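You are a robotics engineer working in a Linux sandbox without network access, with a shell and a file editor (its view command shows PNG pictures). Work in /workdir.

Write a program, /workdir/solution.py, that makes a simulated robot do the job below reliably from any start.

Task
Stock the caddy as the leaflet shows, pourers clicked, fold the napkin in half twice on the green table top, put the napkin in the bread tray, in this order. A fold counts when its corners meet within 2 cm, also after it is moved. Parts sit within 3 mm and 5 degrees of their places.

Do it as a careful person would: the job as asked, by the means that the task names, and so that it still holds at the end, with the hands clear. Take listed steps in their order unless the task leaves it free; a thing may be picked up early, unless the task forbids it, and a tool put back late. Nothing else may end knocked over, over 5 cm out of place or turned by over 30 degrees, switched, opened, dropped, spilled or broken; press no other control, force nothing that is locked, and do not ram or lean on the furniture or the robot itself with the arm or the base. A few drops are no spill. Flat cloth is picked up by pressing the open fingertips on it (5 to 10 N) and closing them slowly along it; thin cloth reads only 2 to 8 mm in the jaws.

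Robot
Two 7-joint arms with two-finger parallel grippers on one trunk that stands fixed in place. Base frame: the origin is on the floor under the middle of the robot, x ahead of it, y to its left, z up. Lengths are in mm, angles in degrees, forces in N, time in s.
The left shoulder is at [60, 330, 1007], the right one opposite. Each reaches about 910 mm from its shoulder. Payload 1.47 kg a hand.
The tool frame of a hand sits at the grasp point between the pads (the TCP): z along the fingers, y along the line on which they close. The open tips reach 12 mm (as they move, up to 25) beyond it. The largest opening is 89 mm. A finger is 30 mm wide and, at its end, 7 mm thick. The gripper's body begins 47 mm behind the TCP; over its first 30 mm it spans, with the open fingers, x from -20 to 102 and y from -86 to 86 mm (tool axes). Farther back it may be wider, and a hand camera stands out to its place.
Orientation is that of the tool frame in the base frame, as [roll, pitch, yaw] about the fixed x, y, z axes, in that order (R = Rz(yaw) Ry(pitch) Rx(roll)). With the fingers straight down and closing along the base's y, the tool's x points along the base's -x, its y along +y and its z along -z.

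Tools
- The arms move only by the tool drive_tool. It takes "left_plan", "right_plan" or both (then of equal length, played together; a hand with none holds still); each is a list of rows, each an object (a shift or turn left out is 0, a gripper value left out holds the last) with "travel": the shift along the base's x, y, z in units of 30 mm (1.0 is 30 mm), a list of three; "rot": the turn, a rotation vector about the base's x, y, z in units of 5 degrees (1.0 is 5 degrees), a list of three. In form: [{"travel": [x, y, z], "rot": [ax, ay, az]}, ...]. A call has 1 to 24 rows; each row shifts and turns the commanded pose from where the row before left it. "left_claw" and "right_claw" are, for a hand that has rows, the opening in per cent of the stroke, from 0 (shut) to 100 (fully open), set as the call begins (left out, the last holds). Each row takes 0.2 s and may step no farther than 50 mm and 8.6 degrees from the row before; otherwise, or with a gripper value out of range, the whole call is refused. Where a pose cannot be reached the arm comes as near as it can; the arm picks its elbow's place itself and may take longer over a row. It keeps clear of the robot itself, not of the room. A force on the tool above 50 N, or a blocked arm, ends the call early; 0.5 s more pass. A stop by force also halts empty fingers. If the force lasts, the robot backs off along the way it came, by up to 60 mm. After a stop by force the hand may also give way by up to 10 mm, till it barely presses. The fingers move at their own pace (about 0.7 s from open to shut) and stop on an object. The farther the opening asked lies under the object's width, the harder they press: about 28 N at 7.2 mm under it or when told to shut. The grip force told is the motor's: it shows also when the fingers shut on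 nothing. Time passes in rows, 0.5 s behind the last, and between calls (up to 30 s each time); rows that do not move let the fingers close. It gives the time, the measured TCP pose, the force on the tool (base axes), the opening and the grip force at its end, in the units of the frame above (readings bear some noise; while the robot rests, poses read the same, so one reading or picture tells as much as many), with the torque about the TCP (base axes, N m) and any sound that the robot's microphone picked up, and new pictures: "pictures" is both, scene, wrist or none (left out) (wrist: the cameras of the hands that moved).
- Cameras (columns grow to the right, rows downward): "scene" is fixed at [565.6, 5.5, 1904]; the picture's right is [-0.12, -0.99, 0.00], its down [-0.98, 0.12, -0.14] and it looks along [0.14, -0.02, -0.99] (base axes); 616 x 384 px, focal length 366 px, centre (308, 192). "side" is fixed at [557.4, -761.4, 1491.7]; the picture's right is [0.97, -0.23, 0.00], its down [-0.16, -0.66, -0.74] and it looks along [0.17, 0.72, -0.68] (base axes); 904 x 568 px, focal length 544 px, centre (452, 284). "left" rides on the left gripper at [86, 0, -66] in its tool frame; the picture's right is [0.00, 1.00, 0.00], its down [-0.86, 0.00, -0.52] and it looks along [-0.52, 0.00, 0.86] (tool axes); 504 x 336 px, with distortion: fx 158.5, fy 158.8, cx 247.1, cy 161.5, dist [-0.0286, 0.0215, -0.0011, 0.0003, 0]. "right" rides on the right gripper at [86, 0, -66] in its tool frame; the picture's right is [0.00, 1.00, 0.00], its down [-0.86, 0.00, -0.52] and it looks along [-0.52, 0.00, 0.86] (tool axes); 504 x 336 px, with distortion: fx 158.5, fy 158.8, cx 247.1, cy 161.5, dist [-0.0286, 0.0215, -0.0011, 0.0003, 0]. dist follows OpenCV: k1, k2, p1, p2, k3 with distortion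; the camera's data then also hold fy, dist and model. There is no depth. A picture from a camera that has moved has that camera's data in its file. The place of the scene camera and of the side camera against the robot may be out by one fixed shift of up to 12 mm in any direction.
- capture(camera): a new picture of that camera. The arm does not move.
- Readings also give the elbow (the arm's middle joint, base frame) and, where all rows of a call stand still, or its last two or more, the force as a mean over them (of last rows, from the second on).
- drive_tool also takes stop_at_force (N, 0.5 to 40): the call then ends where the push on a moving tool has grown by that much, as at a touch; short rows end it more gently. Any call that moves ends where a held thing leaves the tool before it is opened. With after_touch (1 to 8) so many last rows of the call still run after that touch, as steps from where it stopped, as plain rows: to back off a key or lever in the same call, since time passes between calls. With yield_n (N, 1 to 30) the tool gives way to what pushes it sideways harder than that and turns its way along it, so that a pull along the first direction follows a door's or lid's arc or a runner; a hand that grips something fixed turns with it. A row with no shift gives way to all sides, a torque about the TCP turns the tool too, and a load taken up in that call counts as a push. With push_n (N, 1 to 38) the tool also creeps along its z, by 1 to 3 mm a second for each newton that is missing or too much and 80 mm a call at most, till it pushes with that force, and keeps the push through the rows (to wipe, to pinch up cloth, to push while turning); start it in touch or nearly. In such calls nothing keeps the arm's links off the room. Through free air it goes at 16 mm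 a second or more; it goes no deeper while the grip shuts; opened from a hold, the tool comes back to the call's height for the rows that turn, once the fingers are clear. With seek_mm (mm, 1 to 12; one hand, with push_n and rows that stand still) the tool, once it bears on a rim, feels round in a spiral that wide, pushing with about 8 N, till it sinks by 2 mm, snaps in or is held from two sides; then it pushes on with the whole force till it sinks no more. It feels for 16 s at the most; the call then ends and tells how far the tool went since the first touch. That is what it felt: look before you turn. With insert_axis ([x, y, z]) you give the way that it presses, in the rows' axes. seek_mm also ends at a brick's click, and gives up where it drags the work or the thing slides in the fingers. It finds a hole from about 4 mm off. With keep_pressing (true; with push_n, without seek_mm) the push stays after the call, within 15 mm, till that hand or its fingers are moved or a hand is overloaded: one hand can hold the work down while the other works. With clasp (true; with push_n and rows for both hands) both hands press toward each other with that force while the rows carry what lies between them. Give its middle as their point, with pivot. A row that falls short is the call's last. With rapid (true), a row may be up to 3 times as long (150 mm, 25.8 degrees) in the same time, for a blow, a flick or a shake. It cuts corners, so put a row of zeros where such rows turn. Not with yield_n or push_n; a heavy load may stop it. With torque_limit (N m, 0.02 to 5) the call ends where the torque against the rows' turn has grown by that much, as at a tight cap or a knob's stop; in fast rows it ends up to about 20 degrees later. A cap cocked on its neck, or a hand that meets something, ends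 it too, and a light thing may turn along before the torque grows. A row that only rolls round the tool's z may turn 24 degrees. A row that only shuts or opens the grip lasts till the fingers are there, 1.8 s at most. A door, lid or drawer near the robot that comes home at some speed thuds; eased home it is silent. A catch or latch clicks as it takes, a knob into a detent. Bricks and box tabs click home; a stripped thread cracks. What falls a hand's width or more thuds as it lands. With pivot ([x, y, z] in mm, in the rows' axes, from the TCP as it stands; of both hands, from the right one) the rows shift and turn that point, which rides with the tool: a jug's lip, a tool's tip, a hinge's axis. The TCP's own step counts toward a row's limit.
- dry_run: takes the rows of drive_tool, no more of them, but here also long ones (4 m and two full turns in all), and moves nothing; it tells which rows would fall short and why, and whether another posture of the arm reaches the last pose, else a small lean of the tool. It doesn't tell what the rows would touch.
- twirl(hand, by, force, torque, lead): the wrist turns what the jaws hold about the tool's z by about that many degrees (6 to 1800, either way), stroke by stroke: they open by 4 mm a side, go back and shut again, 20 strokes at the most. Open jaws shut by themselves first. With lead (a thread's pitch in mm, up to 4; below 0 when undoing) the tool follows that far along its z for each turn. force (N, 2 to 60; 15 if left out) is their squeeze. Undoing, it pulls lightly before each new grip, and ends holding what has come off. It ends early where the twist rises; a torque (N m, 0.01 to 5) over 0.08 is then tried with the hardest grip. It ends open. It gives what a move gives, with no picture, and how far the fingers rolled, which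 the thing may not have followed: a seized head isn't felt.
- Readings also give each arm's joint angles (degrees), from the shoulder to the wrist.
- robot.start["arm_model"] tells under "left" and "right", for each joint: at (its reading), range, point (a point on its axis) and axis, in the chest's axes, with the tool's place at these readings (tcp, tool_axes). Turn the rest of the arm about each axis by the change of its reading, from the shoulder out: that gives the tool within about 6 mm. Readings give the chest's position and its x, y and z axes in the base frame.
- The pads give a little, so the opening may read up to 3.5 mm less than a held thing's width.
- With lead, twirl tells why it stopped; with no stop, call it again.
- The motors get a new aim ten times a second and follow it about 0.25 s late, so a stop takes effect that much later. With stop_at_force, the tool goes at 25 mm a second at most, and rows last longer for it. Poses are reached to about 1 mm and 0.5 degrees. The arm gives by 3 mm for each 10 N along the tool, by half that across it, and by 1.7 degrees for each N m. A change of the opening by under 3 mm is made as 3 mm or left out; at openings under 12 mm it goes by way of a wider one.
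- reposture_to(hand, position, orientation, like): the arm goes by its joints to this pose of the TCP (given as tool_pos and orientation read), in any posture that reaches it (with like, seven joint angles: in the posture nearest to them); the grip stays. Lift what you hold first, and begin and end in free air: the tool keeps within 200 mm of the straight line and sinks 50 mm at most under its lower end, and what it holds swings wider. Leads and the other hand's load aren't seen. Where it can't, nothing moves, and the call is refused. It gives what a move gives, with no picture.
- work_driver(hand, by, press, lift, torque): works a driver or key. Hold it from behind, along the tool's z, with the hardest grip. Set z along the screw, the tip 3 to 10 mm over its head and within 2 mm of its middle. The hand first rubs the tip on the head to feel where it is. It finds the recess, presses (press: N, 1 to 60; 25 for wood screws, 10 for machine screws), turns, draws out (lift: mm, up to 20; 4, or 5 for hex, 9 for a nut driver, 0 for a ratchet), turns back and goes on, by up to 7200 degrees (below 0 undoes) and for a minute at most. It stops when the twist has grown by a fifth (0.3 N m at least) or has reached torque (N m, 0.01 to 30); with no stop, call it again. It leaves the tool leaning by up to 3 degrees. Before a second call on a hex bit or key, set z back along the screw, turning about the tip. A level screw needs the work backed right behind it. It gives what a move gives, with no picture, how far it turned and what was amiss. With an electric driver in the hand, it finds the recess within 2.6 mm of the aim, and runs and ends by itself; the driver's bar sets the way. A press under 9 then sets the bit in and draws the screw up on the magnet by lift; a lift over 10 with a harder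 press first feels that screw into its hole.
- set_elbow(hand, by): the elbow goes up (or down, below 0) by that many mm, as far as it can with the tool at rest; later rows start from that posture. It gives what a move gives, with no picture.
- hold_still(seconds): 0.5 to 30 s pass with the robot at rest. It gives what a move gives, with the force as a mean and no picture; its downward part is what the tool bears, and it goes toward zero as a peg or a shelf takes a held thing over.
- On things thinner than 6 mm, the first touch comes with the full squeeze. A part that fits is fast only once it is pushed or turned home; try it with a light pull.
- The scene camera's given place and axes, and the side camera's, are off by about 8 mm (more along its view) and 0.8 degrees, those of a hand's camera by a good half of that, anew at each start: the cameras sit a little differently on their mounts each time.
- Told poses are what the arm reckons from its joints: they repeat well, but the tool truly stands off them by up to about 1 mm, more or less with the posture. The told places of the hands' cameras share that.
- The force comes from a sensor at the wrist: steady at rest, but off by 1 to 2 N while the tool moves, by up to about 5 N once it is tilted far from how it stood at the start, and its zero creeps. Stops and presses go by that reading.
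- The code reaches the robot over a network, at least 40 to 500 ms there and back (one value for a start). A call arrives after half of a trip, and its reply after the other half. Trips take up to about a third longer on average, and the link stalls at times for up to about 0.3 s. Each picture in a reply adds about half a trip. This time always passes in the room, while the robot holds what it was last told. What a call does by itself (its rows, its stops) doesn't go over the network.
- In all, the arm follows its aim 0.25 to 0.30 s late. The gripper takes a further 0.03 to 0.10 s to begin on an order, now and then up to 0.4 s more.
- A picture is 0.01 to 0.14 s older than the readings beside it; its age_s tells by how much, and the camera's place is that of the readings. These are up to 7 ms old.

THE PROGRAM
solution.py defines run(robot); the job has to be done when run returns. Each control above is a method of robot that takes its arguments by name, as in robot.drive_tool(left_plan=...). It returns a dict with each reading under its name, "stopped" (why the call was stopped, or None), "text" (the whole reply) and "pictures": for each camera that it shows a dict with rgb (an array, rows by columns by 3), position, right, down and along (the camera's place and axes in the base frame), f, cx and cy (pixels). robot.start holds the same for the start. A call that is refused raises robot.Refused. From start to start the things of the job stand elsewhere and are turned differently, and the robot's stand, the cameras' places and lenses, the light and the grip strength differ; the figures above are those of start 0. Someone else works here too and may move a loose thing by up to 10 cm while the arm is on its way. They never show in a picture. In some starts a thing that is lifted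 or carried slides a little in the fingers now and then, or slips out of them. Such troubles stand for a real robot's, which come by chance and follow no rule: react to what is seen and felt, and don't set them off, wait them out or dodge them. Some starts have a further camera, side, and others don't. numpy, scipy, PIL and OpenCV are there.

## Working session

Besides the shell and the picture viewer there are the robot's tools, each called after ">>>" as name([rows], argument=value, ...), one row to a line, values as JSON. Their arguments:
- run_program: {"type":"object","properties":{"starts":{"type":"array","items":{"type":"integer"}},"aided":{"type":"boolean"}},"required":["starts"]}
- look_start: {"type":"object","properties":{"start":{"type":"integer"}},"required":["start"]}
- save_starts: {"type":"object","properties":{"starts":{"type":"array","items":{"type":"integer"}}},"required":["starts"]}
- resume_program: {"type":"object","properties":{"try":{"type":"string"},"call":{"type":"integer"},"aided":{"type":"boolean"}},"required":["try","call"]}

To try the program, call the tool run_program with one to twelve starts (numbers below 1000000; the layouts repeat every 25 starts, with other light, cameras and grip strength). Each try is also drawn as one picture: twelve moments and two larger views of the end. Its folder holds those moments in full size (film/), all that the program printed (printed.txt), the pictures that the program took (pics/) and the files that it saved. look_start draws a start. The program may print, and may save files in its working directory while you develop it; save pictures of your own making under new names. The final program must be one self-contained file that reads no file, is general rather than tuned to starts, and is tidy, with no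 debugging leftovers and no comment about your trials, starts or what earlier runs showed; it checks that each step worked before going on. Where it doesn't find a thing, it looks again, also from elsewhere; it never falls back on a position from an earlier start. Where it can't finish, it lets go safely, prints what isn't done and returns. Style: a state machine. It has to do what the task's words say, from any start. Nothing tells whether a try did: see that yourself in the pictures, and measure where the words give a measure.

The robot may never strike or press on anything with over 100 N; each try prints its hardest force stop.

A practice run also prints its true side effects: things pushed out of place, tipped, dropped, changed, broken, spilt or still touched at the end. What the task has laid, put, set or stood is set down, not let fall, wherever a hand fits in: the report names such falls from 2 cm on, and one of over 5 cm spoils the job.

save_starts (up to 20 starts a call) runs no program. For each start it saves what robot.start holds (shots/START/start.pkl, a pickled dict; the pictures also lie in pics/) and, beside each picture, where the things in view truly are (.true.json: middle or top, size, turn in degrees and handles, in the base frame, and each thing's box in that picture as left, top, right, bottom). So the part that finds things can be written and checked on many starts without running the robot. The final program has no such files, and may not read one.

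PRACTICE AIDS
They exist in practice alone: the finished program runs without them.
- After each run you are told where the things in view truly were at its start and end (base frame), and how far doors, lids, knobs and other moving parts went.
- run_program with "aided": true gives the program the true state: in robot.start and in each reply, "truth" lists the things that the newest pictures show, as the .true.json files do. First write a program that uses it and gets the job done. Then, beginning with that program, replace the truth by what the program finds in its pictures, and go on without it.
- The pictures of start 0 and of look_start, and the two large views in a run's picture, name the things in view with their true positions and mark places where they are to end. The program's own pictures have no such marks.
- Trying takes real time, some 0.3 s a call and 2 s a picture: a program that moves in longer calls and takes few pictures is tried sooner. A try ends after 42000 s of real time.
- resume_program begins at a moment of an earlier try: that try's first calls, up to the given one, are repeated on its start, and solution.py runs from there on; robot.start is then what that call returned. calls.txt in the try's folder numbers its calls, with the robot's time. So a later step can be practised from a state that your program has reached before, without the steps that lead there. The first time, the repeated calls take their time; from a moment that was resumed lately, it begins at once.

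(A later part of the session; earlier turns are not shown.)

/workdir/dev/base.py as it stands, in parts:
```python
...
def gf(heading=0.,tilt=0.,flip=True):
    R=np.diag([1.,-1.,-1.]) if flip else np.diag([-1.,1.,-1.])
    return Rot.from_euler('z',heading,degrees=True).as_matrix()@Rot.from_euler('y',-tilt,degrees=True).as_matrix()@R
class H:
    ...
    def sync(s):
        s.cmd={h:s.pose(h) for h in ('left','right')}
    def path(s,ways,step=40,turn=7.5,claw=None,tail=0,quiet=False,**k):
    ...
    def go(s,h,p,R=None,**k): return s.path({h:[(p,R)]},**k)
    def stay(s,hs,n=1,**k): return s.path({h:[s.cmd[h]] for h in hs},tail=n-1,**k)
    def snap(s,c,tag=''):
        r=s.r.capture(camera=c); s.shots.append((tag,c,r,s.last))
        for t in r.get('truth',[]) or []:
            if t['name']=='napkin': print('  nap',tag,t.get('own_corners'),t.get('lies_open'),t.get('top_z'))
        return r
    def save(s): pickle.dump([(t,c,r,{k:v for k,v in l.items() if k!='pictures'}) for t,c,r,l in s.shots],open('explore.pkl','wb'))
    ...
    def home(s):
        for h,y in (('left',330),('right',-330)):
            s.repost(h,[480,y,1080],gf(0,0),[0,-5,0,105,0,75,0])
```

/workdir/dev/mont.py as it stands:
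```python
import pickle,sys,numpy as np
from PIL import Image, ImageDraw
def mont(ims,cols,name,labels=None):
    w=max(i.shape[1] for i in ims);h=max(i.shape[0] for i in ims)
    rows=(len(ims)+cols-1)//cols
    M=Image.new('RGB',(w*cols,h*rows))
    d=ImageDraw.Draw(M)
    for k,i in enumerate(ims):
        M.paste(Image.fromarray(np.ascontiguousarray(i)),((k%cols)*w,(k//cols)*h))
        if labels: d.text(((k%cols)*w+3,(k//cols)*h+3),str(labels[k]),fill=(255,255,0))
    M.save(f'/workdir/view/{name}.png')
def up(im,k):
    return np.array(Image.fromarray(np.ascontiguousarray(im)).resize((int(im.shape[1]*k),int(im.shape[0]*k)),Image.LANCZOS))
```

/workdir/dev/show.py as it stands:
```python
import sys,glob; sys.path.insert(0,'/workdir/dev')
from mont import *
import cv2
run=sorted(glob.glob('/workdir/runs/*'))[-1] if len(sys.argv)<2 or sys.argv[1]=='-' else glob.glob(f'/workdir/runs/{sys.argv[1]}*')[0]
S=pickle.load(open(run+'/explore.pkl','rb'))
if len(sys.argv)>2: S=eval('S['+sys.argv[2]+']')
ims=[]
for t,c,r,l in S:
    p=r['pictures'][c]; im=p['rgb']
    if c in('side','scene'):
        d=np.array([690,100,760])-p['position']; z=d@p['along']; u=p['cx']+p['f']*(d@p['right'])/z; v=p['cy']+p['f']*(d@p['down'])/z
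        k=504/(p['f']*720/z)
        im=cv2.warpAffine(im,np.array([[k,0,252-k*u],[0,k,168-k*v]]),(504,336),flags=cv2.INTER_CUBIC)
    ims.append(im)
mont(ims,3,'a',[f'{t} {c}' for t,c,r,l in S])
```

View /workdir/view/b.png

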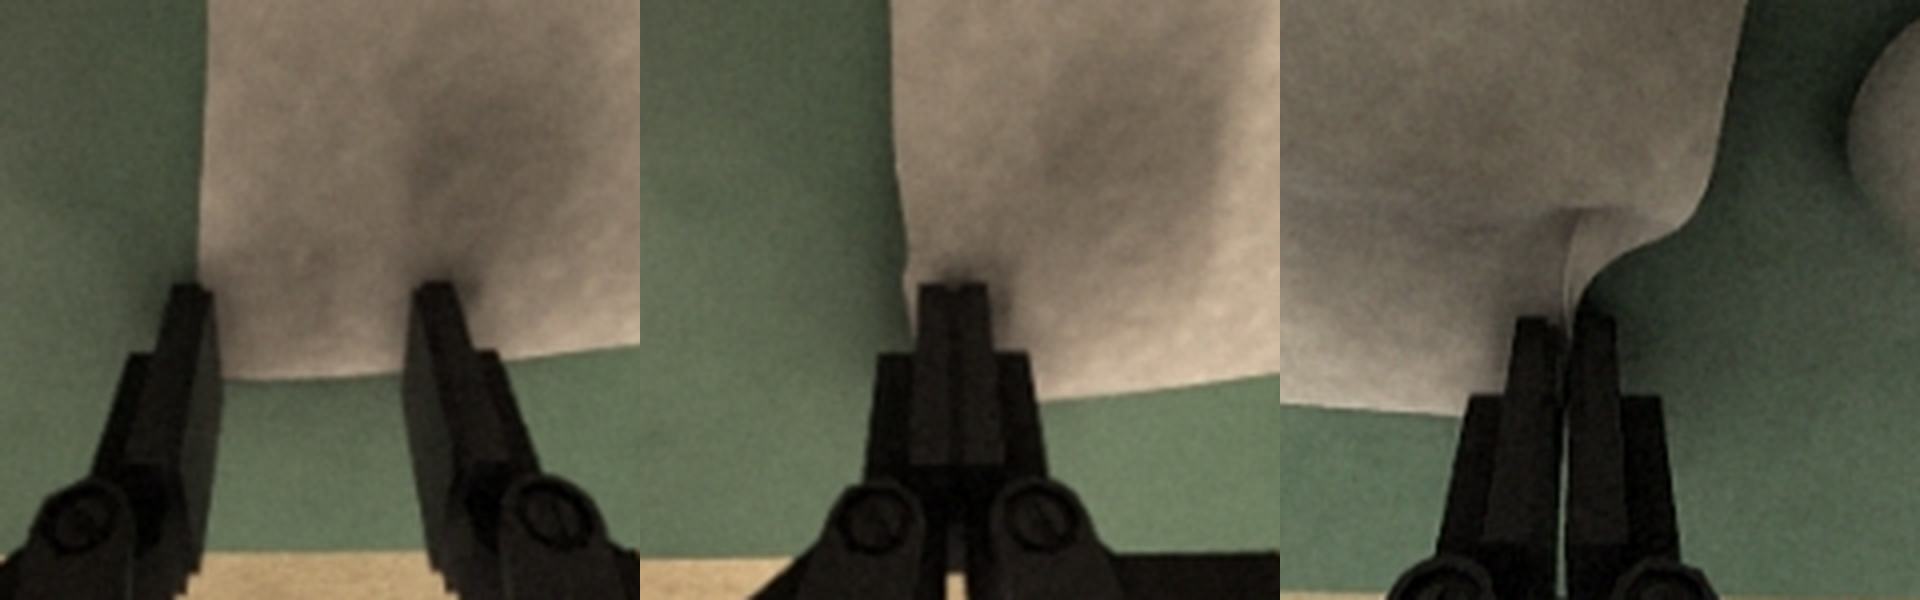

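```bash
cd /workdir; cat >> dev/base.py <<'E'
    def nap(s):
        return np.array([t for t in s.shots[-1][2]['truth'] if t['name']=='napkin'][0]['own_corners'])
def RY(a): return Rot.from_euler('y',-a,degrees=True).as_matrix()
def RX(a): return Rot.from_euler('x',a,degrees=True).as_matrix()
def tip(p,R): return (np.array(p,float)-R[:,2]*25,R)
KEY={451.3:9,435.0:15,429.6:24,382.6:20,437.4:2,453.8:23}
E
cat > dev/e2.py <<'E'
def run(robot):
    h=H(robot); B=('left','right')
    v={9:1,15:2,24:3,20:4}[KEY[robot.start['left_tool_pos'][0]]]
    print('variant',v)
    h.home()
    def fold(ys,Rs,corner,t0=0,t1=0,over=-10):
        hs=list(ys)
        h.path({k:[tip([530,ys[k],770],RY(t0)@Rs[k])] for k in hs},step=20); h.sync()
        h.path({k:[tip([450,ys[k],840],RY(t0)@Rs[k]),tip([545,ys[k],885],RY(t0/2)@Rs[k])] for k in hs},step=22)
        h.snap('side','top'); c=h.nap()
        h.path({k:[tip([corner(c,k)-60,ys[k],820],RY(t1)@Rs[k]),tip([corner(c,k)+over,ys[k],752],RY(t1)@Rs[k])] for k in hs},step=22)
        h.snap(hs[0],'end'); h.snap('side','end')
        h.stay(hs,1,claw=40)
        h.path({k:[(h.cmd[k][0]+[0,0,60],None),([600,ys[k],900],gf(0,30) if v==1 else None)] for k in hs},step=30)
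        h.snap('left','after');h.snap('side','after')
    cor=lambda c,k: c[3][0] if k=='left' else c[2][0]
    if v==1:
        R=gf(0,25); ys={'left':256,'right':-42}
        h.path({k:[tip([572,ys[k],900],R),tip([572,ys[k],749],R)] for k in B},claw=40)
        h.stay(['left'],3,push_n=7,insert_axis=[0,0,-1]); h.stay(['left'],2,push_n=7,claw=0,insert_axis=[0,0,-1])
        h.go('left',h.cmd['left'][0]+[0,-25,10]); h.snap('right','pre')
        ys['right']=h.nap()[1][1]+23
        h.go('right',*tip([572,ys['right'],749],R))
        h.stay(['right'],3,push_n=7,insert_axis=[0,0,-1]); h.stay(['right'],2,push_n=7,claw=0,insert_axis=[0,0,-1])
        ys={'left':243,'right':-25}
        fold(ys,{k:gf(0,0) for k in B},cor,25,5,0)
    if v in(2,3):
        ys={'left':262,'right':-48} if v==2 else {'left':107}
        Rs={'left':gf(90,0),'right':gf(-90,0)}
        x=574 if v==2 else 581
        h.path({k:[tip([x,ys[k],900],Rs[k]),tip([x,ys[k],744],Rs[k])] for k in ys},claw=40)
        h.stay(list(ys),3,push_n=7); h.snap('left','press'); h.stay(list(ys),2,push_n=7,claw=0); h.snap('left','pinch')
        fold(ys,Rs,cor,0,0,-20)
    if v==4:
        ys={'left':262,'right':-48}; Rs={'left':gf(90,0),'right':gf(-90,0)}
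        h.path({k:[tip([590,ys[k],900],Rs[k]),tip([590,ys[k],744],Rs[k])] for k in ys},claw=0)
        h.stay(B,3,push_n=5)
        h.path({k:[(h.cmd[k][0]+[-78,0,0],None)] for k in B},push_n=5,step=15)
        h.path({k:[(h.cmd[k][0]+[0,0,30],None)] for k in B}); h.sync()
        h.snap('side','over'); h.snap('left','over')
        T=45
        h.path({k:[tip([465,ys[k],770],RY(T)@Rs[k]),tip([465,ys[k],735],RY(T)@Rs[k]),tip([495,ys[k],738],RY(T)@Rs[k])] for k in B},claw=50,step=20)
        h.snap('left','open')
        h.stay(B,1,claw=0); h.snap('left','pinch')
        h.path({k:[tip([490,ys[k],770],RY(T)@Rs[k])] for k in B})
        fold(ys,Rs,cor,T,0,-20)
    h.save()
E
cat dev/base.py dev/e2.py > solution.py
```

```text
(no output)
```

>>> run_program(starts=[9,15,24,20], aided=true)

```text
start 9: the program ran to its end; ended at 33 s after 20 calls; force stops 0; side effects: none; picture: runs/007_start9/film.png
truly, at the start (base frame, mm): oil bottle middle [677.0, -164.0, 790.0], turned -106.0 degrees; number stand middle [694.0, -274.0, 800.0], turned -79.0 degrees; vinegar bottle middle [767.0, -370.0, 790.0], turned -77.0 degrees; salt shaker middle [612.0, -141.0, 772.0], turned -99.0 degrees; toothpick pot middle [630.0, -248.0, 767.0], turned -99.0 degrees; pepper shaker middle [696.0, -355.0, 772.0], turned -82.0 degrees; toothpick cover middle [629.0, -332.0, 756.0], turned -96.0 degrees; table number middle [575.0, -419.0, 769.0], turned -93.0 degrees; pourer middle [538.0, -122.0, 760.0], turned -71.0 degrees; pourer middle [571.0, -288.0, 760.0], turned -107.0 degrees; napkin middle [735.0, 99.0, 740.0], its own corners [[561.0, 279.0, 741.0], [559.0, -65.0, 741.0], [900.0, -73.0, 741.0], [903.0, 270.0, 741.0]], 100% lying open;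 green table top top [925.0, 100.0, 740.0], turned -90.0 degrees; bread tray top [761.0, 437.0, 746.0], turned -90.0 degrees; cruet caddy middle [810.0, -225.0, 751.0], turned -90.0 degrees
truly, at the end (base frame, mm): oil bottle middle [677.0, -164.0, 790.0], turned -106.0 degrees; number stand middle [694.0, -274.0, 800.0], turned -79.0 degrees; vinegar bottle middle [767.0, -370.0, 790.0], turned -77.0 degrees; salt shaker middle [612.0, -141.0, 772.0], turned -99.0 degrees; toothpick pot middle [630.0, -248.0, 767.0], turned -99.0 degrees; pepper shaker middle [696.0, -355.0, 772.0], turned -82.0 degrees; toothpick cover middle [629.0, -332.0, 756.0], turned -96.0 degrees; table number middle [575.0, -419.0, 769.0], turned -93.0 degrees; pourer middle [538.0, -122.0, 760.0], turned -71.0 degrees; pourer middle [571.0, -288.0, 760.0], turned -107.0 degrees; napkin middle [733.0, 96.0, 740.0], its own corners [[556.0, 270.0, 741.0], [562.0, -62.0, 744.0], [900.0, -75.0, 741.0], [898.0, 269.0, 741.0]], 100% lying open; green table top top [925.0, 100.0, 740.0], turned -90.0 degrees; bread tray top [761.0, 437.0, 746.0], turned -90.0 degrees; bread tray middle [761.0, 437.0, 757.0], turned -90.0 degrees; cruet caddy middle [810.0, -225.0, 751.0], turned -90.0 degrees; leaflet middle [1146.0, -146.0, 873.0], turned -95.0 degrees
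variant 1
repost left 3.8 [480.5, 330.4, 1080.0] [3.6, -11.2, -3.2, 110.3, -0.7, 81.0, 0.5] None
repost right 7.4 [480.4, -329.6, 1080.0] [1.5, -11.3, -1.3, 110.5, -0.3, 80.8, 0.5] None
l t 10.8 p [561.3 256.6 771.3] err [-0.1  0.6 -0.4] 0.22 F [-0.6, 0.3, 0.6] gap 35.2 0.0
r t 10.8 p [560.9 -42.  770.7] err [-0.5  0.  -1. ] 0.0 F [0.2, -0.5, -0.4] gap 35.6 0.0
l t 12.0 p [561.3 256.6 768.4] err [-0.1  0.6 -3.3] 0.1 F [-3.5, 0.4, 7.9] gap 35.2 0.4
l t 13.6 p [561.3 256.2 768.2] err [ 0.  -0.4 -0.2] 0.41 F [-1.8, 0.8, 6.8] gap 0.0 22.7
l t 14.5 p [560.9 231.3 775.4] err [-0.4  0.1 -2.8] 0.2 F [-0.7, 0.2, 0.2] gap 0.0 22.8
  nap pre [[560.0, 273.0, 741.0], [559.0, -65.0, 741.0], [901.0, -73.0, 741.0], [902.0, 271.0, 741.0]] 1.0 742.0
r t 15.4 p [560.9 -42.1 771.2] err [-0.5 -0.1 -0.5] 0.1 F [0.3, -0.4, -0.4] gap 35.6 0.0
r t 16.6 p [562.1 -41.1 769.8] err [ 0.7  0.9 -1.9] 0.34 F [-0.7, -1.0, 7.2] gap 36.1 0.5
r t 22.4 p [561.7 -40.6 768.9] err [-0.4  0.5 -0.9] 0.35 F [-1.2, -1.2, 7.7] gap 0.0 0.0
l t 23.7 p [519.2 243.7 789.2] err [-0.2  0.7 -3.5] 0.11 F [0.3, 0.7, 0.5] gap 0.0 22.7
r t 23.7 p [518.  -26.9 788. ] err [-1.4 -1.9 -4.7] 0.2 F [0.2, -0.2, -0.8] gap 0.0 0.0
l t 26.5 p [539.4 242.6 910.3] err [-0.2 -0.4  0.9] 0.0 F [-0.1, 0.2, 0.0] gap 0.0 22.5
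r t 26.5 p [540.2 -23.9 909.7] err [0.6 1.1 0.3] 0.5 F [0.0, 0.3, -0.4] gap 0.0 0.1
  nap top [[556.0, 270.0, 741.0], [562.0, -62.0, 744.0], [900.0, -75.0, 741.0], [898.0, 269.0, 741.0]] 1.0 749.0
l t 30.1 p [751.2 242.3 864.6] err [-144.6   -0.7   87.7] 2.0 F [-0.2, -0.1, 0.1] gap 0.0 22.7
r t 30.1 p [741.3 -25.2 866.6] err [-156.5   -0.2   89.7] 2.5 F [0.5, -0.3, -0.4] gap 0.0 0.0
  nap end [[556.0, 270.0, 741.0], [562.0, -62.0, 744.0], [900.0, -75.0, 741.0], [898.0, 269.0, 741.0]] 1.0 749.0
  nap end [[556.0, 270.0, 741.0], [562.0, -62.0, 744.0], [900.0, -75.0, 741.0], [898.0, 269.0, 741.0]] 1.0 749.0
l t 32.3 p [751.4 242.6 863.4] err [ 0.2  0.3 -1.2] 2.0 F [0.1, -0.3, 0.0] gap 36.1 0.0
r t 32.3 p [741.4 -25.1 865.3] err [ 0.1  0.1 -1.3] 2.4 F [0.3, -0.2, -0.3] gap 36.1 0.0
l t 33.2 p [751.5 242.2 894.7] err [151.5  -0.8  -5.3] 22.9 F [0.4, 0.0, 0.5] gap 36.1 0.0
r t 33.2 p [739.5 -25.6 885.9] err [139.5  -0.6 -14.1] 22.2 F [0.5, -0.2, 0.3] gap 36.1 0.1
  nap after [[556.0, 270.0, 741.0], [562.0, -62.0, 744.0], [900.0, -75.0, 741.0], [898.0, 269.0, 741.0]] 1.0 749.0
  nap after [[556.0, 270.0, 741.0], [562.0, -62.0, 744.0], [900.0, -75.0, 741.0], [898.0, 269.0, 741.0]] 1.0 749.0

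start 15: the program ran to its end; ended at 24 s after 17 calls; force stops 0; side effects: none; picture: runs/007_start15/film.png
truly, at the start (base frame, mm): oil bottle middle [703.0, -136.0, 790.0], turned -79.0 degrees; number stand middle [675.0, -276.0, 800.0], turned -81.0 degrees; vinegar bottle middle [748.0, -394.0, 790.0], turned -117.0 degrees; salt shaker middle [676.0, -212.0, 772.0], turned -83.0 degrees; toothpick pot middle [631.0, -344.0, 767.0], turned -103.0 degrees; pepper shaker middle [604.0, -222.0, 772.0], turned -90.0 degrees; toothpick cover middle [543.0, -237.0, 756.0], turned -89.0 degrees; table number middle [630.0, -424.0, 769.0], turned -102.0 degrees; pourer middle [568.0, -134.0, 760.0], turned -60.0 degrees; pourer middle [613.0, -154.0, 760.0], turned -94.0 degrees; napkin middle [735.0, 99.0, 740.0], its own corners [[561.0, 279.0, 741.0], [559.0, -65.0, 741.0], [900.0, -73.0, 741.0], [903.0, 270.0, 741.0]], 100% lying open; green table top top [925.0, 100.0, 740.0], turned -90.0 degrees; bread tray top [686.0, 413.0, 746.0], turned -93.0 degrees
truly, at the end (base frame, mm): oil bottle middle [703.0, -136.0, 790.0], turned -79.0 degrees; number stand middle [675.0, -276.0, 800.0], turned -81.0 degrees; vinegar bottle middle [748.0, -394.0, 790.0], turned -117.0 degrees; salt shaker middle [676.0, -212.0, 772.0], turned -83.0 degrees; toothpick pot middle [631.0, -344.0, 767.0], turned -103.0 degrees; pepper shaker middle [604.0, -222.0, 772.0], turned -90.0 degrees; toothpick cover middle [543.0, -237.0, 756.0], turned -89.0 degrees; table number middle [630.0, -424.0, 769.0], turned -102.0 degrees; pourer middle [568.0, -134.0, 760.0], turned -60.0 degrees; pourer middle [613.0, -154.0, 760.0], turned -94.0 degrees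; napkin middle [647.0, 96.0, 743.0], its own corners [[676.0, 270.0, 761.0], [679.0, -62.0, 744.0], [713.0, -76.0, 741.0], [717.0, 266.0, 741.0]], 47% lying open; green table top top [925.0, 100.0, 740.0], turned -90.0 degrees; bread tray top [686.0, 413.0, 746.0], turned -93.0 degrees; bread tray middle [686.0, 413.0, 757.0], turned -93.0 degrees; cruet caddy middle [810.0, -225.0, 751.0], turned -90.0 degrees
variant 2
repost left 3.8 [480.3, 330.5, 1080.4] [3.0, -11.4, -2.8, 110.5, -0.5, 80.9, 0.4] None
repost right 7.1 [480.1, -329.5, 1080.5] [-1.7, -11.2, 1.6, 110.2, 0.2, 81.1, -0.3] None
l t 11.1 p [573.4 261.6 769.2] err [-0.6 -0.4  0.2] 0.1 F [0.9, 0.5, -0.3] gap 36.0 0.0
r t 11.1 p [573.6 -48.1 768.9] err [-0.4 -0.1 -0.1] 0.17 F [-0.2, 0.0, -0.4] gap 36.0 0.1
l t 12.3 p [575.8 261.7 765.1] err [ 1.8 -0.3 -3.9] 0.61 F [0.6, 0.1, 6.3] gap 36.5 0.3
r t 12.3 p [575.8 -47.3 764.6] err [ 1.8  0.7 -4.4] 0.51 F [0.3, -0.7, 6.0] gap 36.5 0.4
  nap press [[561.0, 279.0, 741.0], [560.0, -64.0, 741.0], [900.0, -73.0, 741.0], [903.0, 270.0, 741.0]] 1.0 742.0
l t 13.8 p [576.2 261.4 766. ] err [ 0.4 -0.3  0.9] 0.52 F [1.0, -0.1, 6.7] gap 2.0 27.6
r t 13.8 p [575.6 -46.3 765.6] err [-0.2  1.   1. ] 0.71 F [0.5, 0.9, 7.4] gap 2.0 27.7
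  nap pinch [[576.0, 274.0, 749.0], [576.0, -62.0, 741.0], [878.0, -66.0, 741.0], [867.0, 277.0, 741.0]] 0.93 756.0
l t 15.1 p [527.  261.5 789.6] err [-3.  -0.5 -5.4] 0.25 F [0.0, -1.1, -0.2] gap 2.0 27.6
r t 15.1 p [527.6 -49.9 789.3] err [-2.4 -1.9 -5.7] 0.22 F [-0.2, 1.2, -0.6] gap 2.0 28.9
l t 17.7 p [545.4 262.9 910. ] err [0.4 0.9 0. ] 0.25 F [0.2, -0.4, 0.0] gap 2.0 28.1
r t 17.7 p [545.4 -47.6 910.2] err [0.4 0.4 0.2] 0.2 F [-0.1, 0.7, 0.0] gap 2.0 28.0
  nap top [[546.0, 275.0, 893.0], [545.0, -64.0, 885.0], [709.0, -76.0, 741.0], [714.0, 267.0, 741.0]] 0.54 899.0
l t 20.4 p [695.1 262.3 777.5] err [1.1 0.3 0.5] 0.33 F [0.0, -0.1, 0.2] gap 2.0 27.5
r t 20.4 p [689.7 -47.9 777.7] err [0.7 0.1 0.7] 0.22 F [0.0, 0.4, 0.3] gap 2.0 28.1
  nap end [[695.0, 275.0, 760.0], [690.0, -64.0, 752.0], [714.0, -76.0, 741.0], [717.0, 265.0, 741.0]] 0.47 768.0
  nap end [[695.0, 275.0, 760.0], [689.0, -64.0, 752.0], [714.0, -76.0, 741.0], [717.0, 265.0, 741.0]] 0.47 768.0
l t 21.9 p [694.4 262.4 777. ] err [0.4 0.4 0. ] 0.22 F [0.2, 0.4, 0.0] gap 36.0 0.1
r t 21.9 p [689.3 -48.1 777. ] err [ 0.3 -0.1  0. ] 0.2 F [0.2, 0.0, 0.0] gap 35.2 0.1
l t 23.8 p [600.  262.5 900.9] err [0.  0.5 0.9] 0.32 F [0.4, 0.2, 0.1] gap 36.0 0.1
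r t 23.8 p [600.6 -47.7 900.2] err [0.6 0.3 0.2] 0.22 F [0.2, 0.2, 0.0] gap 35.2 0.0
  nap after [[676.0, 270.0, 761.0], [679.0, -62.0, 744.0], [713.0, -76.0, 741.0], [717.0, 266.0, 741.0]] 0.47 763.0
  nap after [[676.0, 270.0, 761.0], [679.0, -62.0, 744.0], [713.0, -76.0, 741.0], [717.0, 266.0, 741.0]] 0.47 763.0

start 24: the program ran to its end; ended at 25 s after 17 calls; force stops 0; side effects: none; picture: runs/007_start24/film.png
truly, at the start (base frame, mm): oil bottle middle [673.0, -163.0, 790.0], turned -103.0 degrees; number stand middle [684.0, -276.0, 800.0], turned -118.0 degrees; vinegar bottle middle [740.0, -361.0, 790.0], turned -101.0 degrees; salt shaker middle [601.0, -146.0, 772.0], turned -91.0 degrees; toothpick pot middle [625.0, -377.0, 767.0], turned -117.0 degrees; pepper shaker middle [610.0, -236.0, 772.0], turned -97.0 degrees; toothpick cover middle [624.0, -299.0, 756.0], turned -82.0 degrees; table number middle [549.0, -386.0, 769.0], turned -112.0 degrees; pourer middle [527.0, -134.0, 760.0], turned -80.0 degrees; pourer middle [531.0, -213.0, 760.0], turned -78.0 degrees; napkin middle [735.0, 99.0, 740.0], its own corners [[561.0, 279.0, 741.0], [559.0, -65.0, 741.0], [900.0, -73.0, 741.0], [903.0, 270.0, 741.0]], 100% lying open; green table top top [925.0, 100.0, 740.0], turned -90.0 degrees; bread tray top [750.0, 485.0, 746.0], turned -67.0 degrees
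truly, at the end (base frame, mm): oil bottle middle [673.0, -163.0, 790.0], turned -103.0 degrees; number stand middle [684.0, -276.0, 800.0], turned -118.0 degrees; vinegar bottle middle [740.0, -361.0, 790.0], turned -101.0 degrees; salt shaker middle [601.0, -146.0, 772.0], turned -91.0 degrees; toothpick pot middle [625.0, -377.0, 767.0], turned -117.0 degrees; pepper shaker middle [610.0, -236.0, 772.0], turned -97.0 degrees; toothpick cover middle [624.0, -299.0, 756.0], turned -82.0 degrees; table number middle [549.0, -386.0, 769.0], turned -112.0 degrees; pourer middle [527.0, -134.0, 760.0], turned -80.0 degrees; pourer middle [531.0, -213.0, 760.0], turned -78.0 degrees; napkin middle [635.0, 101.0, 748.0], its own corners [[580.0, 198.0, 765.0], [568.0, 112.0, 769.0], [710.0, -75.0, 741.0], [710.0, 265.0, 741.0]], 47% lying open; green table top top [925.0, 100.0, 740.0], turned -90.0 degrees; bread tray top [750.0, 485.0, 746.0], turned -67.0 degrees; cruet caddy middle [810.0, -225.0, 751.0], turned -90.0 degrees; bread tray middle [750.0, 485.0, 757.0], turned -67.0 degrees
variant 3
repost left 3.8 [480.2, 329.8, 1080.4] [2.3, -11.2, -2.0, 110.2, -0.5, 81.2, 0.2] None
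repost right 7.3 [480.3, -329.5, 1080.5] [4.1, -11.3, -3.6, 110.3, -0.7, 81.1, 0.5] None
l t 11.2 p [580.9 106.7 769.4] err [-0.1 -0.3  0.4] 0.17 F [0.6, -0.4, 0.3] gap 35.7 0.0
l t 12.4 p [582.7 106.4 764.9] err [ 1.7 -0.6 -4.1] 0.62 F [0.5, 0.2, 6.4] gap 36.0 0.6
  nap press [[561.0, 278.0, 741.0], [559.0, -65.0, 741.0], [900.0, -73.0, 741.0], [903.0, 270.0, 741.0]] 1.0 742.0
l t 13.9 p [583.1 106.4 765.6] err [0.4 0.  0.7] 0.41 F [1.4, -0.2, 6.7] gap 2.0 27.9
  nap pinch [[528.0, 252.0, 741.0], [536.0, -52.0, 741.0], [877.0, -70.0, 741.0], [870.0, 274.0, 741.0]] 0.98 755.0
l t 15.4 p [527.1 107.1 789.3] err [-2.9  0.1 -5.7] 0.1 F [0.2, 0.0, -0.3] gap 2.0 28.2
l t 18.0 p [546.2 107.3 910.5] err [1.2 0.3 0.5] 0.14 F [0.4, -0.1, -0.2] gap 2.0 28.1
  nap top [[499.0, 111.0, 790.0], [496.0, 99.0, 766.0], [709.0, -74.0, 741.0], [711.0, 265.0, 741.0]] 0.61 900.0
l t 20.8 p [691.8 107.5 776.8] err [ 0.8  0.5 -0.2] 0.17 F [0.2, 0.1, 0.9] gap 2.0 27.9
  nap end [[585.0, 196.0, 774.0], [574.0, 113.0, 771.0], [710.0, -74.0, 741.0], [710.0, 265.0, 741.0]] 0.46 779.0
  nap end [[585.0, 196.0, 774.0], [574.0, 113.0, 771.0], [710.0, -74.0, 741.0], [710.0, 265.0, 741.0]] 0.46 779.0
l t 22.2 p [691.5 107.7 777.2] err [0.5 0.7 0.2] 0.14 F [0.5, 0.0, 0.1] gap 36.0 0.0
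l t 24.9 p [600.9 106.7 899.5] err [ 0.9 -0.3 -0.5] 0.17 F [0.5, 0.0, 0.2] gap 36.0 0.0
  nap after [[580.0, 198.0, 765.0], [568.0, 112.0, 769.0], [710.0, -75.0, 741.0], [710.0, 265.0, 741.0]] 0.47 778.0
  nap after [[580.0, 198.0, 765.0], [568.0, 112.0, 769.0], [710.0, -75.0, 741.0], [710.0, 265.0, 741.0]] 0.47 778.0

start 20: the program ran to its end; ended at 36 s after 23 calls; force stops 0; side effects: none; picture: runs/007_start20/film.png
truly, at the start (base frame, mm): oil bottle middle [681.0, -145.0, 790.0], turned -83.0 degrees; number stand middle [688.0, -244.0, 800.0], turned -123.0 degrees; vinegar bottle middle [771.0, -377.0, 790.0], turned -99.0 degrees; salt shaker middle [600.0, -128.0, 772.0], turned -108.0 degrees; toothpick pot middle [713.0, -396.0, 767.0], turned -90.0 degrees; pepper shaker middle [691.0, -330.0, 772.0], turned -88.0 degrees; toothpick cover middle [620.0, -367.0, 756.0], turned -108.0 degrees; table number middle [571.0, -273.0, 769.0], turned -87.0 degrees; pourer middle [616.0, -204.0, 760.0], turned -97.0 degrees; pourer middle [631.0, -298.0, 760.0], turned -98.0 degrees; napkin middle [735.0, 99.0, 740.0], its own corners [[561.0, 279.0, 741.0], [559.0, -65.0, 741.0], [900.0, -73.0, 741.0], [903.0, 270.0, 741.0]], 100% lying open; green table top top [925.0, 100.0, 740.0], turned -90.0 degrees; bread tray top [656.0, 431.0, 746.0], turned -104.0 degrees
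truly, at the end (base frame, mm): oil bottle middle [681.0, -145.0, 790.0], turned -83.0 degrees; number stand middle [688.0, -244.0, 800.0], turned -123.0 degrees; vinegar bottle middle [771.0, -377.0, 790.0], turned -99.0 degrees; salt shaker middle [600.0, -128.0, 772.0], turned -108.0 degrees; toothpick pot middle [713.0, -396.0, 767.0], turned -90.0 degrees; pepper shaker middle [691.0, -330.0, 772.0], turned -88.0 degrees; toothpick cover middle [620.0, -367.0, 756.0], turned -108.0 degrees; table number middle [571.0, -273.0, 769.0], turned -87.0 degrees; pourer middle [616.0, -204.0, 760.0], turned -97.0 degrees; pourer middle [631.0, -298.0, 760.0], turned -98.0 degrees; napkin middle [646.0, 100.0, 742.0], its own corners [[726.0, 277.0, 741.0], [726.0, -64.0, 743.0], [726.0, -73.0, 741.0], [727.0, 271.0, 741.0]], 54% lying open; green table top top [925.0, 100.0, 740.0], turned -90.0 degrees; bread tray top [656.0, 431.0, 746.0], turned -104.0 degrees; bread tray middle [656.0, 431.0, 757.0], turned -104.0 degrees; cruet caddy middle [810.0, -225.0, 751.0], turned -90.0 degrees
91.8] err [-3.3 -0.6 -5. ] 0.14 F [-0.5, -0.1, -0.3] gap 0.0 22.5
  nap over [[483.0, 279.0, 741.0], [483.0, -65.0, 739.0], [825.0, -72.0, 741.0], [825.0, 272.0, 741.0]] 1.0 741.0
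  nap over [[483.0, 279.0, 741.0], [483.0, -65.0, 739.0], [825.0, -72.0, 741.0], [825.0, 272.0, 741.0]] 1.0 741.0
l t 19.2 p [477.  262.5 756.8] err [-0.3  0.5  1.1] 0.22 F [-0.1, 0.1, -0.1] gap 44.1 0.0
r t 19.2 p [478.1 -47.1 757.3] err [0.8 0.9 1.6] 0.4 F [0.2, 0.1, 0.3] gap 44.4 0.0
  nap open [[483.0, 279.0, 741.0], [483.0, -65.0, 739.0], [825.0, -72.0, 741.0], [825.0, 272.0, 741.0]] 1.0 741.0
l t 20.8 p [478.7 262.3 760.2] err [1.4 0.3 4.5] 0.83 F [1.3, 0.1, 6.7] gap 1.8 28.4
r t 20.8 p [479.4 -47.5 761.1] err [2.1 0.5 5.4] 0.22 F [1.1, -0.2, 6.8] gap 1.8 25.1
  nap pinch [[490.0, 279.0, 749.0], [489.0, -65.0, 750.0], [823.0, -72.0, 741.0], [823.0, 272.0, 741.0]] 1.0 750.0
l t 22.0 p [471.7 262.5 788.5] err [-0.6  0.5  0.8] 0.22 F [-0.1, -0.2, 0.2] gap 1.8 27.8
r t 22.0 p [472.8 -47.6 789.3] err [0.5 0.4 1.6] 0.41 F [0.0, 0.2, -0.2] gap 1.8 23.9
l t 23.1 p [512.5 262.4 788.6] err [0.2 0.4 0.9] 0.14 F [-0.1, 0.0, 0.0] gap 1.8 28.1
r t 23.1 p [512.9 -46.9 788.6] err [0.6 1.1 0.9] 0.41 F [-0.2, 0.5, -0.2] gap 1.8 24.5
l t 27.6 p [535.8 261.7 908.5] err [ 0.4 -0.3  0.4] 0.22 F [-0.1, 0.1, 0.3] gap 1.8 27.8
r t 27.6 p [535.5 -48.4 908.1] err [ 0.1 -0.4  0. ] 0.33 F [-0.1, 0.2, 0.4] gap 1.8 24.7
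  nap top [[542.0, 278.0, 895.0], [540.0, -65.0, 895.0], [727.0, -73.0, 741.0], [727.0, 271.0, 741.0]] 0.62 895.0
l t 31.1 p [706.9 262.2 777. ] err [-0.1  0.2  0. ] 0.24 F [-0.4, -0.3, 0.1] gap 1.8 27.5
r t 31.1 p [707.3 -48.1 777.1] err [ 0.3 -0.1  0.1] 0.33 F [0.2, 0.2, 0.1] gap 1.8 24.4
  nap end [[707.0, 278.0, 762.0], [706.0, -64.0, 762.0], [726.0, -73.0, 741.0], [727.0, 271.0, 741.0]] 0.54 762.0
  nap end [[707.0, 278.0, 762.0], [706.0, -64.0, 762.0], [726.0, -73.0, 741.0], [727.0, 271.0, 741.0]] 0.54 762.0
l t 33.1 p [707.3 262.  776.8] err [ 0.3  0.  -0.2] 0.22 F [-0.4, -0.3, 0.2] gap 35.7 0.0
r t 33.1 p [707.2 -48.  777.4] err [0.2 0.  0.4] 0.33 F [0.0, 0.4, 0.2] gap 35.7 0.0
l t 35.3 p [599.6 261.7 899.9] err [-0.4 -0.3 -0.1] 0.3 F [-0.2, -0.1, 0.1] gap 35.7 0.1
r t 35.3 p [599.2 -48.1 900. ] err [-0.8 -0.1  0. ] 0.32 F [-0.4, 0.1, 0.1] gap 35.7 0.1
  nap after [[726.0, 277.0, 741.0], [726.0, -64.0, 743.0], [726.0, -73.0, 741.0], [727.0, 271.0, 741.0]] 0.54 758.0
  nap after [[726.0, 277.0, 741.0], [726.0, -64.0, 743.0], [726.0, -73.0, 741.0], [727.0, 271.0, 741.0]] 0.54 758.0
```

```bash
cd /workdir; for r in runs/00[7-9]* runs/010*; do echo $r; stat -c '%y %n' $r/solution.py $r/printed.txt $r/film; done
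```

```text
runs/007_start15
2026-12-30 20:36:49.055330832 +0000 runs/007_start15/solution.py
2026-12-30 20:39:59.867977683 +0000 runs/007_start15/printed.txt
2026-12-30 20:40:15.235978332 +0000 runs/007_start15/film
runs/007_start20
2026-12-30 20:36:49.057883574 +0000 runs/007_start20/solution.py
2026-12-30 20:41:54.851982533 +0000 runs/007_start20/printed.txt
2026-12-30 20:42:08.103983092 +0000 runs/007_start20/film
runs/007_start24
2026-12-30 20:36:49.070507743 +0000 runs/007_start24/solution.py
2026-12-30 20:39:59.671977675 +0000 runs/007_start24/printed.txt
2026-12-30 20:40:13.959978278 +0000 runs/007_start24/film
runs/007_start9
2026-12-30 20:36:49.057051963 +0000 runs/007_start9/solution.py
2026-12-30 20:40:01.095977735 +0000 runs/007_start9/printed.txt
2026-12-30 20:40:15.503978343 +0000 runs/007_start9/film
runs/010*stat: cannot statx 'runs/010*/solution.py': No such file or directory
stat: cannot statx 'runs/010*/printed.txt': No such file or directory
stat: cannot statx 'runs/010*/film': No such file or directory
```

```bash
cd /workdir; python3 dev/show.py 007_start20; head -16 runs/007_start20/printed.txt | cut -c1-150
```

```text
variant 4
repost left 3.6 [479.7, 330.4, 1080.1] [0.8, -11.5, -0.9, 110.6, 0.0, 80.8, -0.1] None
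repost right 7.2 [479.7, -330.2, 1080.0] [0.7, -11.5, -0.6, 110.7, -0.2, 80.8, 0.4] None
l t 11.2 p [590.7 261.5 768.9] err [ 0.7 -0.5 -0.1] 0.22 F [0.3, -0.1, 0.5] gap 0.0 19.0
r t 11.2 p [590.8 -48.3 769.4] err [ 0.8 -0.3  0.4] 0.17 F [-0.1, -0.2, 0.5] gap 0.0 22.6
l t 12.5 p [591.  261.6 765.5] err [ 1.  -0.4 -3.5] 0.14 F [-0.5, -0.1, 4.6] gap 0.0 19.3
r t 12.5 p [591.1 -47.6 766.8] err [ 1.1  0.4 -2.2] 0.33 F [-1.0, -0.6, 4.4] gap 0.0 23.3
l t 14.4 p [515.  261.5 765.7] err [ 2.  -0.1  0.2] 0.42 F [1.2, -0.4, 5.8] gap 0.0 19.0
r t 14.4 p [514.9 -47.8 766.8] err [ 1.8 -0.2  0. ] 0.57 F [0.6, 0.2, 5.0] gap 0.0 23.0
l t 15.3 p [512.4 261.6 791.4] err [-2.6  0.1 -4.3] 0.14 F [-0.2, -0.2, -0.4] gap 0.0 19.2
r t 15.3 p [511.6 -48.4 791.8] err [-3.3 -0.6 -5. ] 0.14 F [-0.5, -0.1, -0.3] gap 0.0 22.5
  nap over [[483.0, 279.0, 741.0], [483.0, -65.0, 739.0], [825.0, -72.0, 741.0], [825.0, 272.0, 741.0]] 1.0 741.0
  nap over [[483.0, 279.0, 741.0], [483.0, -65.0, 739.0], [825.0, -72.0, 741.0], [825.0, 272.0, 741.0]] 1.0 741.0
l t 19.2 p [477.  262.5 756.8] err [-0.3  0.5  1.1] 0.22 F [-0.1, 0.1, -0.1] gap 44.1 0.0
r t 19.2 p [478.1 -47.1 757.3] err [0.8 0.9 1.6] 0.4 F [0.2, 0.1, 0.3] gap 44.4 0.0
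  nap open [[483.0, 279.0, 741.0], [483.0, -65.0, 739.0], [825.0, -72.0, 741.0], [825.0, 272.0, 741.0]] 1.0 741.0
```

View /workdir/view/a.png

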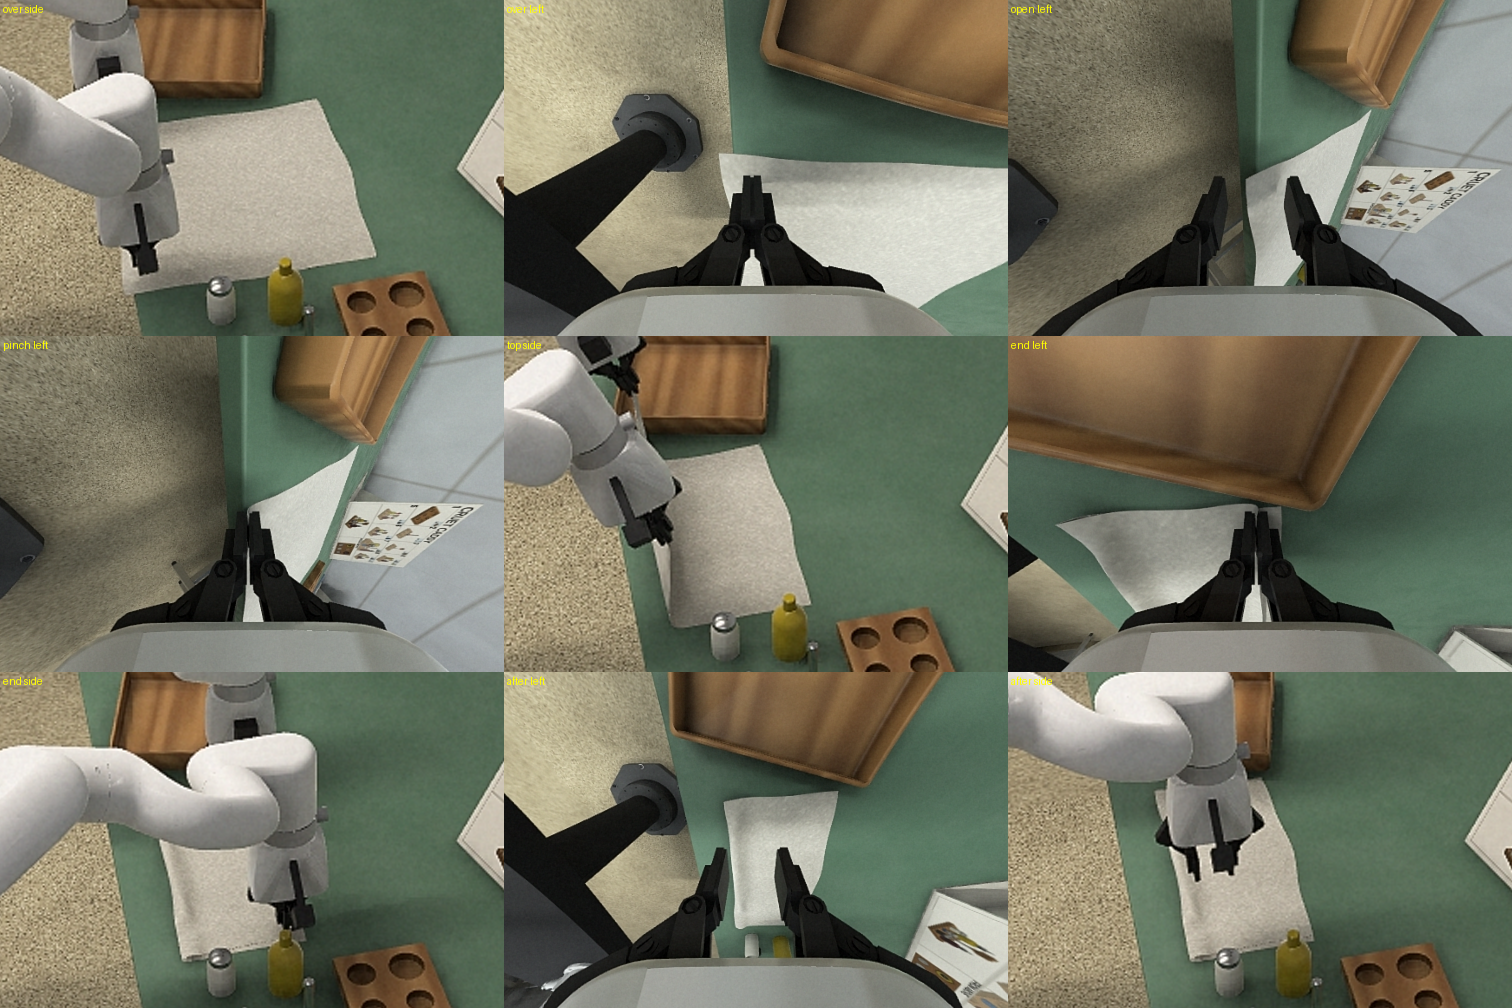

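```bash
cd /workdir; cat >> dev/base.py <<'E'
import builtins
_log=open('log.txt','w')
def print(*a,**k): builtins.print(*a,file=_log,flush=True)
def RZ(a): return Rot.from_euler('z',a,degrees=True).as_matrix()
E
cat > dev/e3.py <<'E'
def run(robot):
    h=H(robot); B=('left','right')
    rot2,fold2={9:(0,1),15:(1,0),24:(0,0),20:(1,1)}[KEY[robot.start['left_tool_pos'][0]]]
    builtins.print('two-hand turn',rot2,'two-hand fold2',fold2)
    h.home()
    Rs={'left':gf(90,0),'right':gf(-90,0)}
    def slide(pts,d,R):
        hs=list(pts)
        h.path({k:[tip([*pts[k],800],R[k]),tip([*pts[k],746],R[k])] for k in hs},claw=0)
        h.stay(hs,2,push_n=5,insert_axis=[0,0,-1])
        h.path({k:[(h.cmd[k][0]+[*d,0],None)] for k in hs},push_n=5,step=15,insert_axis=[0,0,-1])
        h.path({k:[(h.cmd[k][0]+[0,0,35],None)] for k in hs}); h.sync()
    def take(ys,R,T=45,claw=50):
        hs=list(ys)
        h.path({k:[tip([465,ys[k],780],RY(T)@R[k]),tip([465,ys[k],735],RY(T)@R[k]),tip([494,ys[k],741],RY(T)@R[k])] for k in hs},claw=claw,step=25)
        h.stay(hs,1,claw=0); h.snap(hs[0],'pinch')
    def fold(ys,R,T=45):
        hs=list(ys)
        h.path({k:[tip([490,ys[k],770],RY(T)@R[k]),tip([450,ys[k],840],RY(T)@R[k]),tip([545,ys[k],885],RY(T/2)@R[k])] for k in hs},step=22)
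        h.snap('side','top'); c=h.nap(); far=c[c[:,2]<750]; 
        X={k:far[np.argmin(abs(far[:,1]-ys[k]))][0] for k in hs}
        dy=far[:,1].max()/2+far[:,1].min()/2-c[c[:,2]>750][:,1].max()/2-c[c[:,2]>750][:,1].min()/2
        h.path({k:[tip([X[k]-80,ys[k]+dy/2,820],R[k]),tip([X[k]-20,ys[k]+dy,754],R[k])] for k in hs},step=22)
        h.snap('side','end')
        h.stay(hs,1,claw=40)
        h.path({k:[(h.cmd[k][0]+[0,0,70],None)] for k in hs},step=30)
    h.path({k:[tip([590,y,900],Rs[k])] for k,y in (('left',250),('right',-40))},claw=0)
    slide({'left':(590,250),'right':(590,-40)},(-78,-10),Rs)
    ys={'left':252,'right':-58}
    take(ys,Rs); fold(ys,Rs)
    if rot2:
        R={'left':RX(15)@Rs['left'],'right':RY(15)@RX(15)@Rs['right']}; R['left']=Rs['left']
        C=np.array([650,92])
        P=lambda a:{'left':C+RZ(a)[:2,:2]@[0,90],'right':C+RZ(a)[:2,:2]@[0,-90]}
        h.path({k:[tip([*P(0)[k],800],R[k]),tip([*P(0)[k],747],R[k])] for k in B},claw=0)
        h.snap('side','fold1')
        h.stay(B,2,push_n=5,insert_axis=[0,0,-1])
        z={k:h.cmd[k][0]-[*P(0)[k],0] for k in B}
        h.path({k:[(z[k]+[*P(a)[k],0],(RZ(a)@R[k]) if k=='left' else R[k]) for a in np.linspace(0,-91,14)[1:]] for k in B},push_n=5,insert_axis=[0,0,-1])
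        h.path({k:[(h.cmd[k][0]+[0,0,50],None)] for k in B}); h.sync()
        h.path({k:[tip([560,y,850],Rs[k])] for k,y in (('left',250),('right',-60))})
    else:
        h.path({'right':[tip([560,-150,900],Rs['right'])],'left':[([650,92,820],gf(0,0))]},claw=100)
        h.snap('side','fold1')
        h.go('left',[650,92,758]); h.stay(['left'],2,push_n=7)
        h.path({'left':[(h.cmd['left'][0],gf(-91,0))]},push_n=7)
        h.go('left',h.cmd['left'][0]+[0,0,60]); h.sync()
        h.path({'left':[([600,200,850],gf(0,0)),tip([560,250,850],Rs['left'])]})
    h.snap('side','turned'); c=h.nap()
    near=c[c[:,0]<640]; x0=near[:,0].mean(); y0=near[:,1].mean()
    R2={'left':RX(-18)@Rs['left'],'right':RX(18)@Rs['right']}
    if abs(x0-483)>4:
        slide({'left':(560,y0+80)},(483-x0,0),Rs)
        h.snap('side','slid')
    if fold2:
        ys={'left':y0+145,'right':y0+16}; take(ys,R2); fold(ys,R2)
        h.go('right',*tip([520,-200,950],Rs['right']))
    else:
        h.go('right',*tip([520,-200,950],Rs['right']))
        ys={'left':y0+80}; take(ys,Rs); fold(ys,Rs)
    h.go('left',*tip([560,y0+80,870],Rs['left']))
    h.snap('side','fold2');h.snap('left','fold2'); c=h.nap()
    slide({'left':(c[:,0].mean()-100,y0+80)},(483+160-c[:,0].mean(),0),Rs)
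    h.snap('left','over')
    take({'left':y0+80},Rs,claw=65)
    h.path({'left':[tip([490,y0+80,790],RY(45)@Rs['left']),tip([540,y0+80,880],RY(35)@Rs['left']),tip([600,y0+80,950],RY(25)@Rs['left'])]},step=22)
    h.snap('side','hang')
    tr=[t for t in robot.start['truth'] if t['name']=='bread tray' and 'top' in t][0]
    a=tr['yaw']+90; u=RZ(a)[:,0]; C=np.array([*tr['top'][:2],0]); R=RZ(a)@RY(25)@Rs['left']
    h.path({'left':[tip(C+u*75+[0,0,950],R),tip(C+u*75+[0,0,905],R)]},step=25)
    h.snap('side','over tray')
    h.path({'left':[tip(C+u*20+[0,0,860],R),tip(C-u*35+[0,0,805],R),tip(C-u*62+[0,0,760],R)]},step=15)
    h.snap('side','down')
    h.stay(['left'],1,claw=25)
    h.path({'left':[(h.cmd['left'][0]-R[:,2]*50,None),([*(C[:2]-[40,0]),900],gf(0,30))]})
    h.snap('side','done');h.snap('left','done')
    h.save()
E
cat dev/base.py dev/e3.py > solution.py
```

```text
(no output)
```

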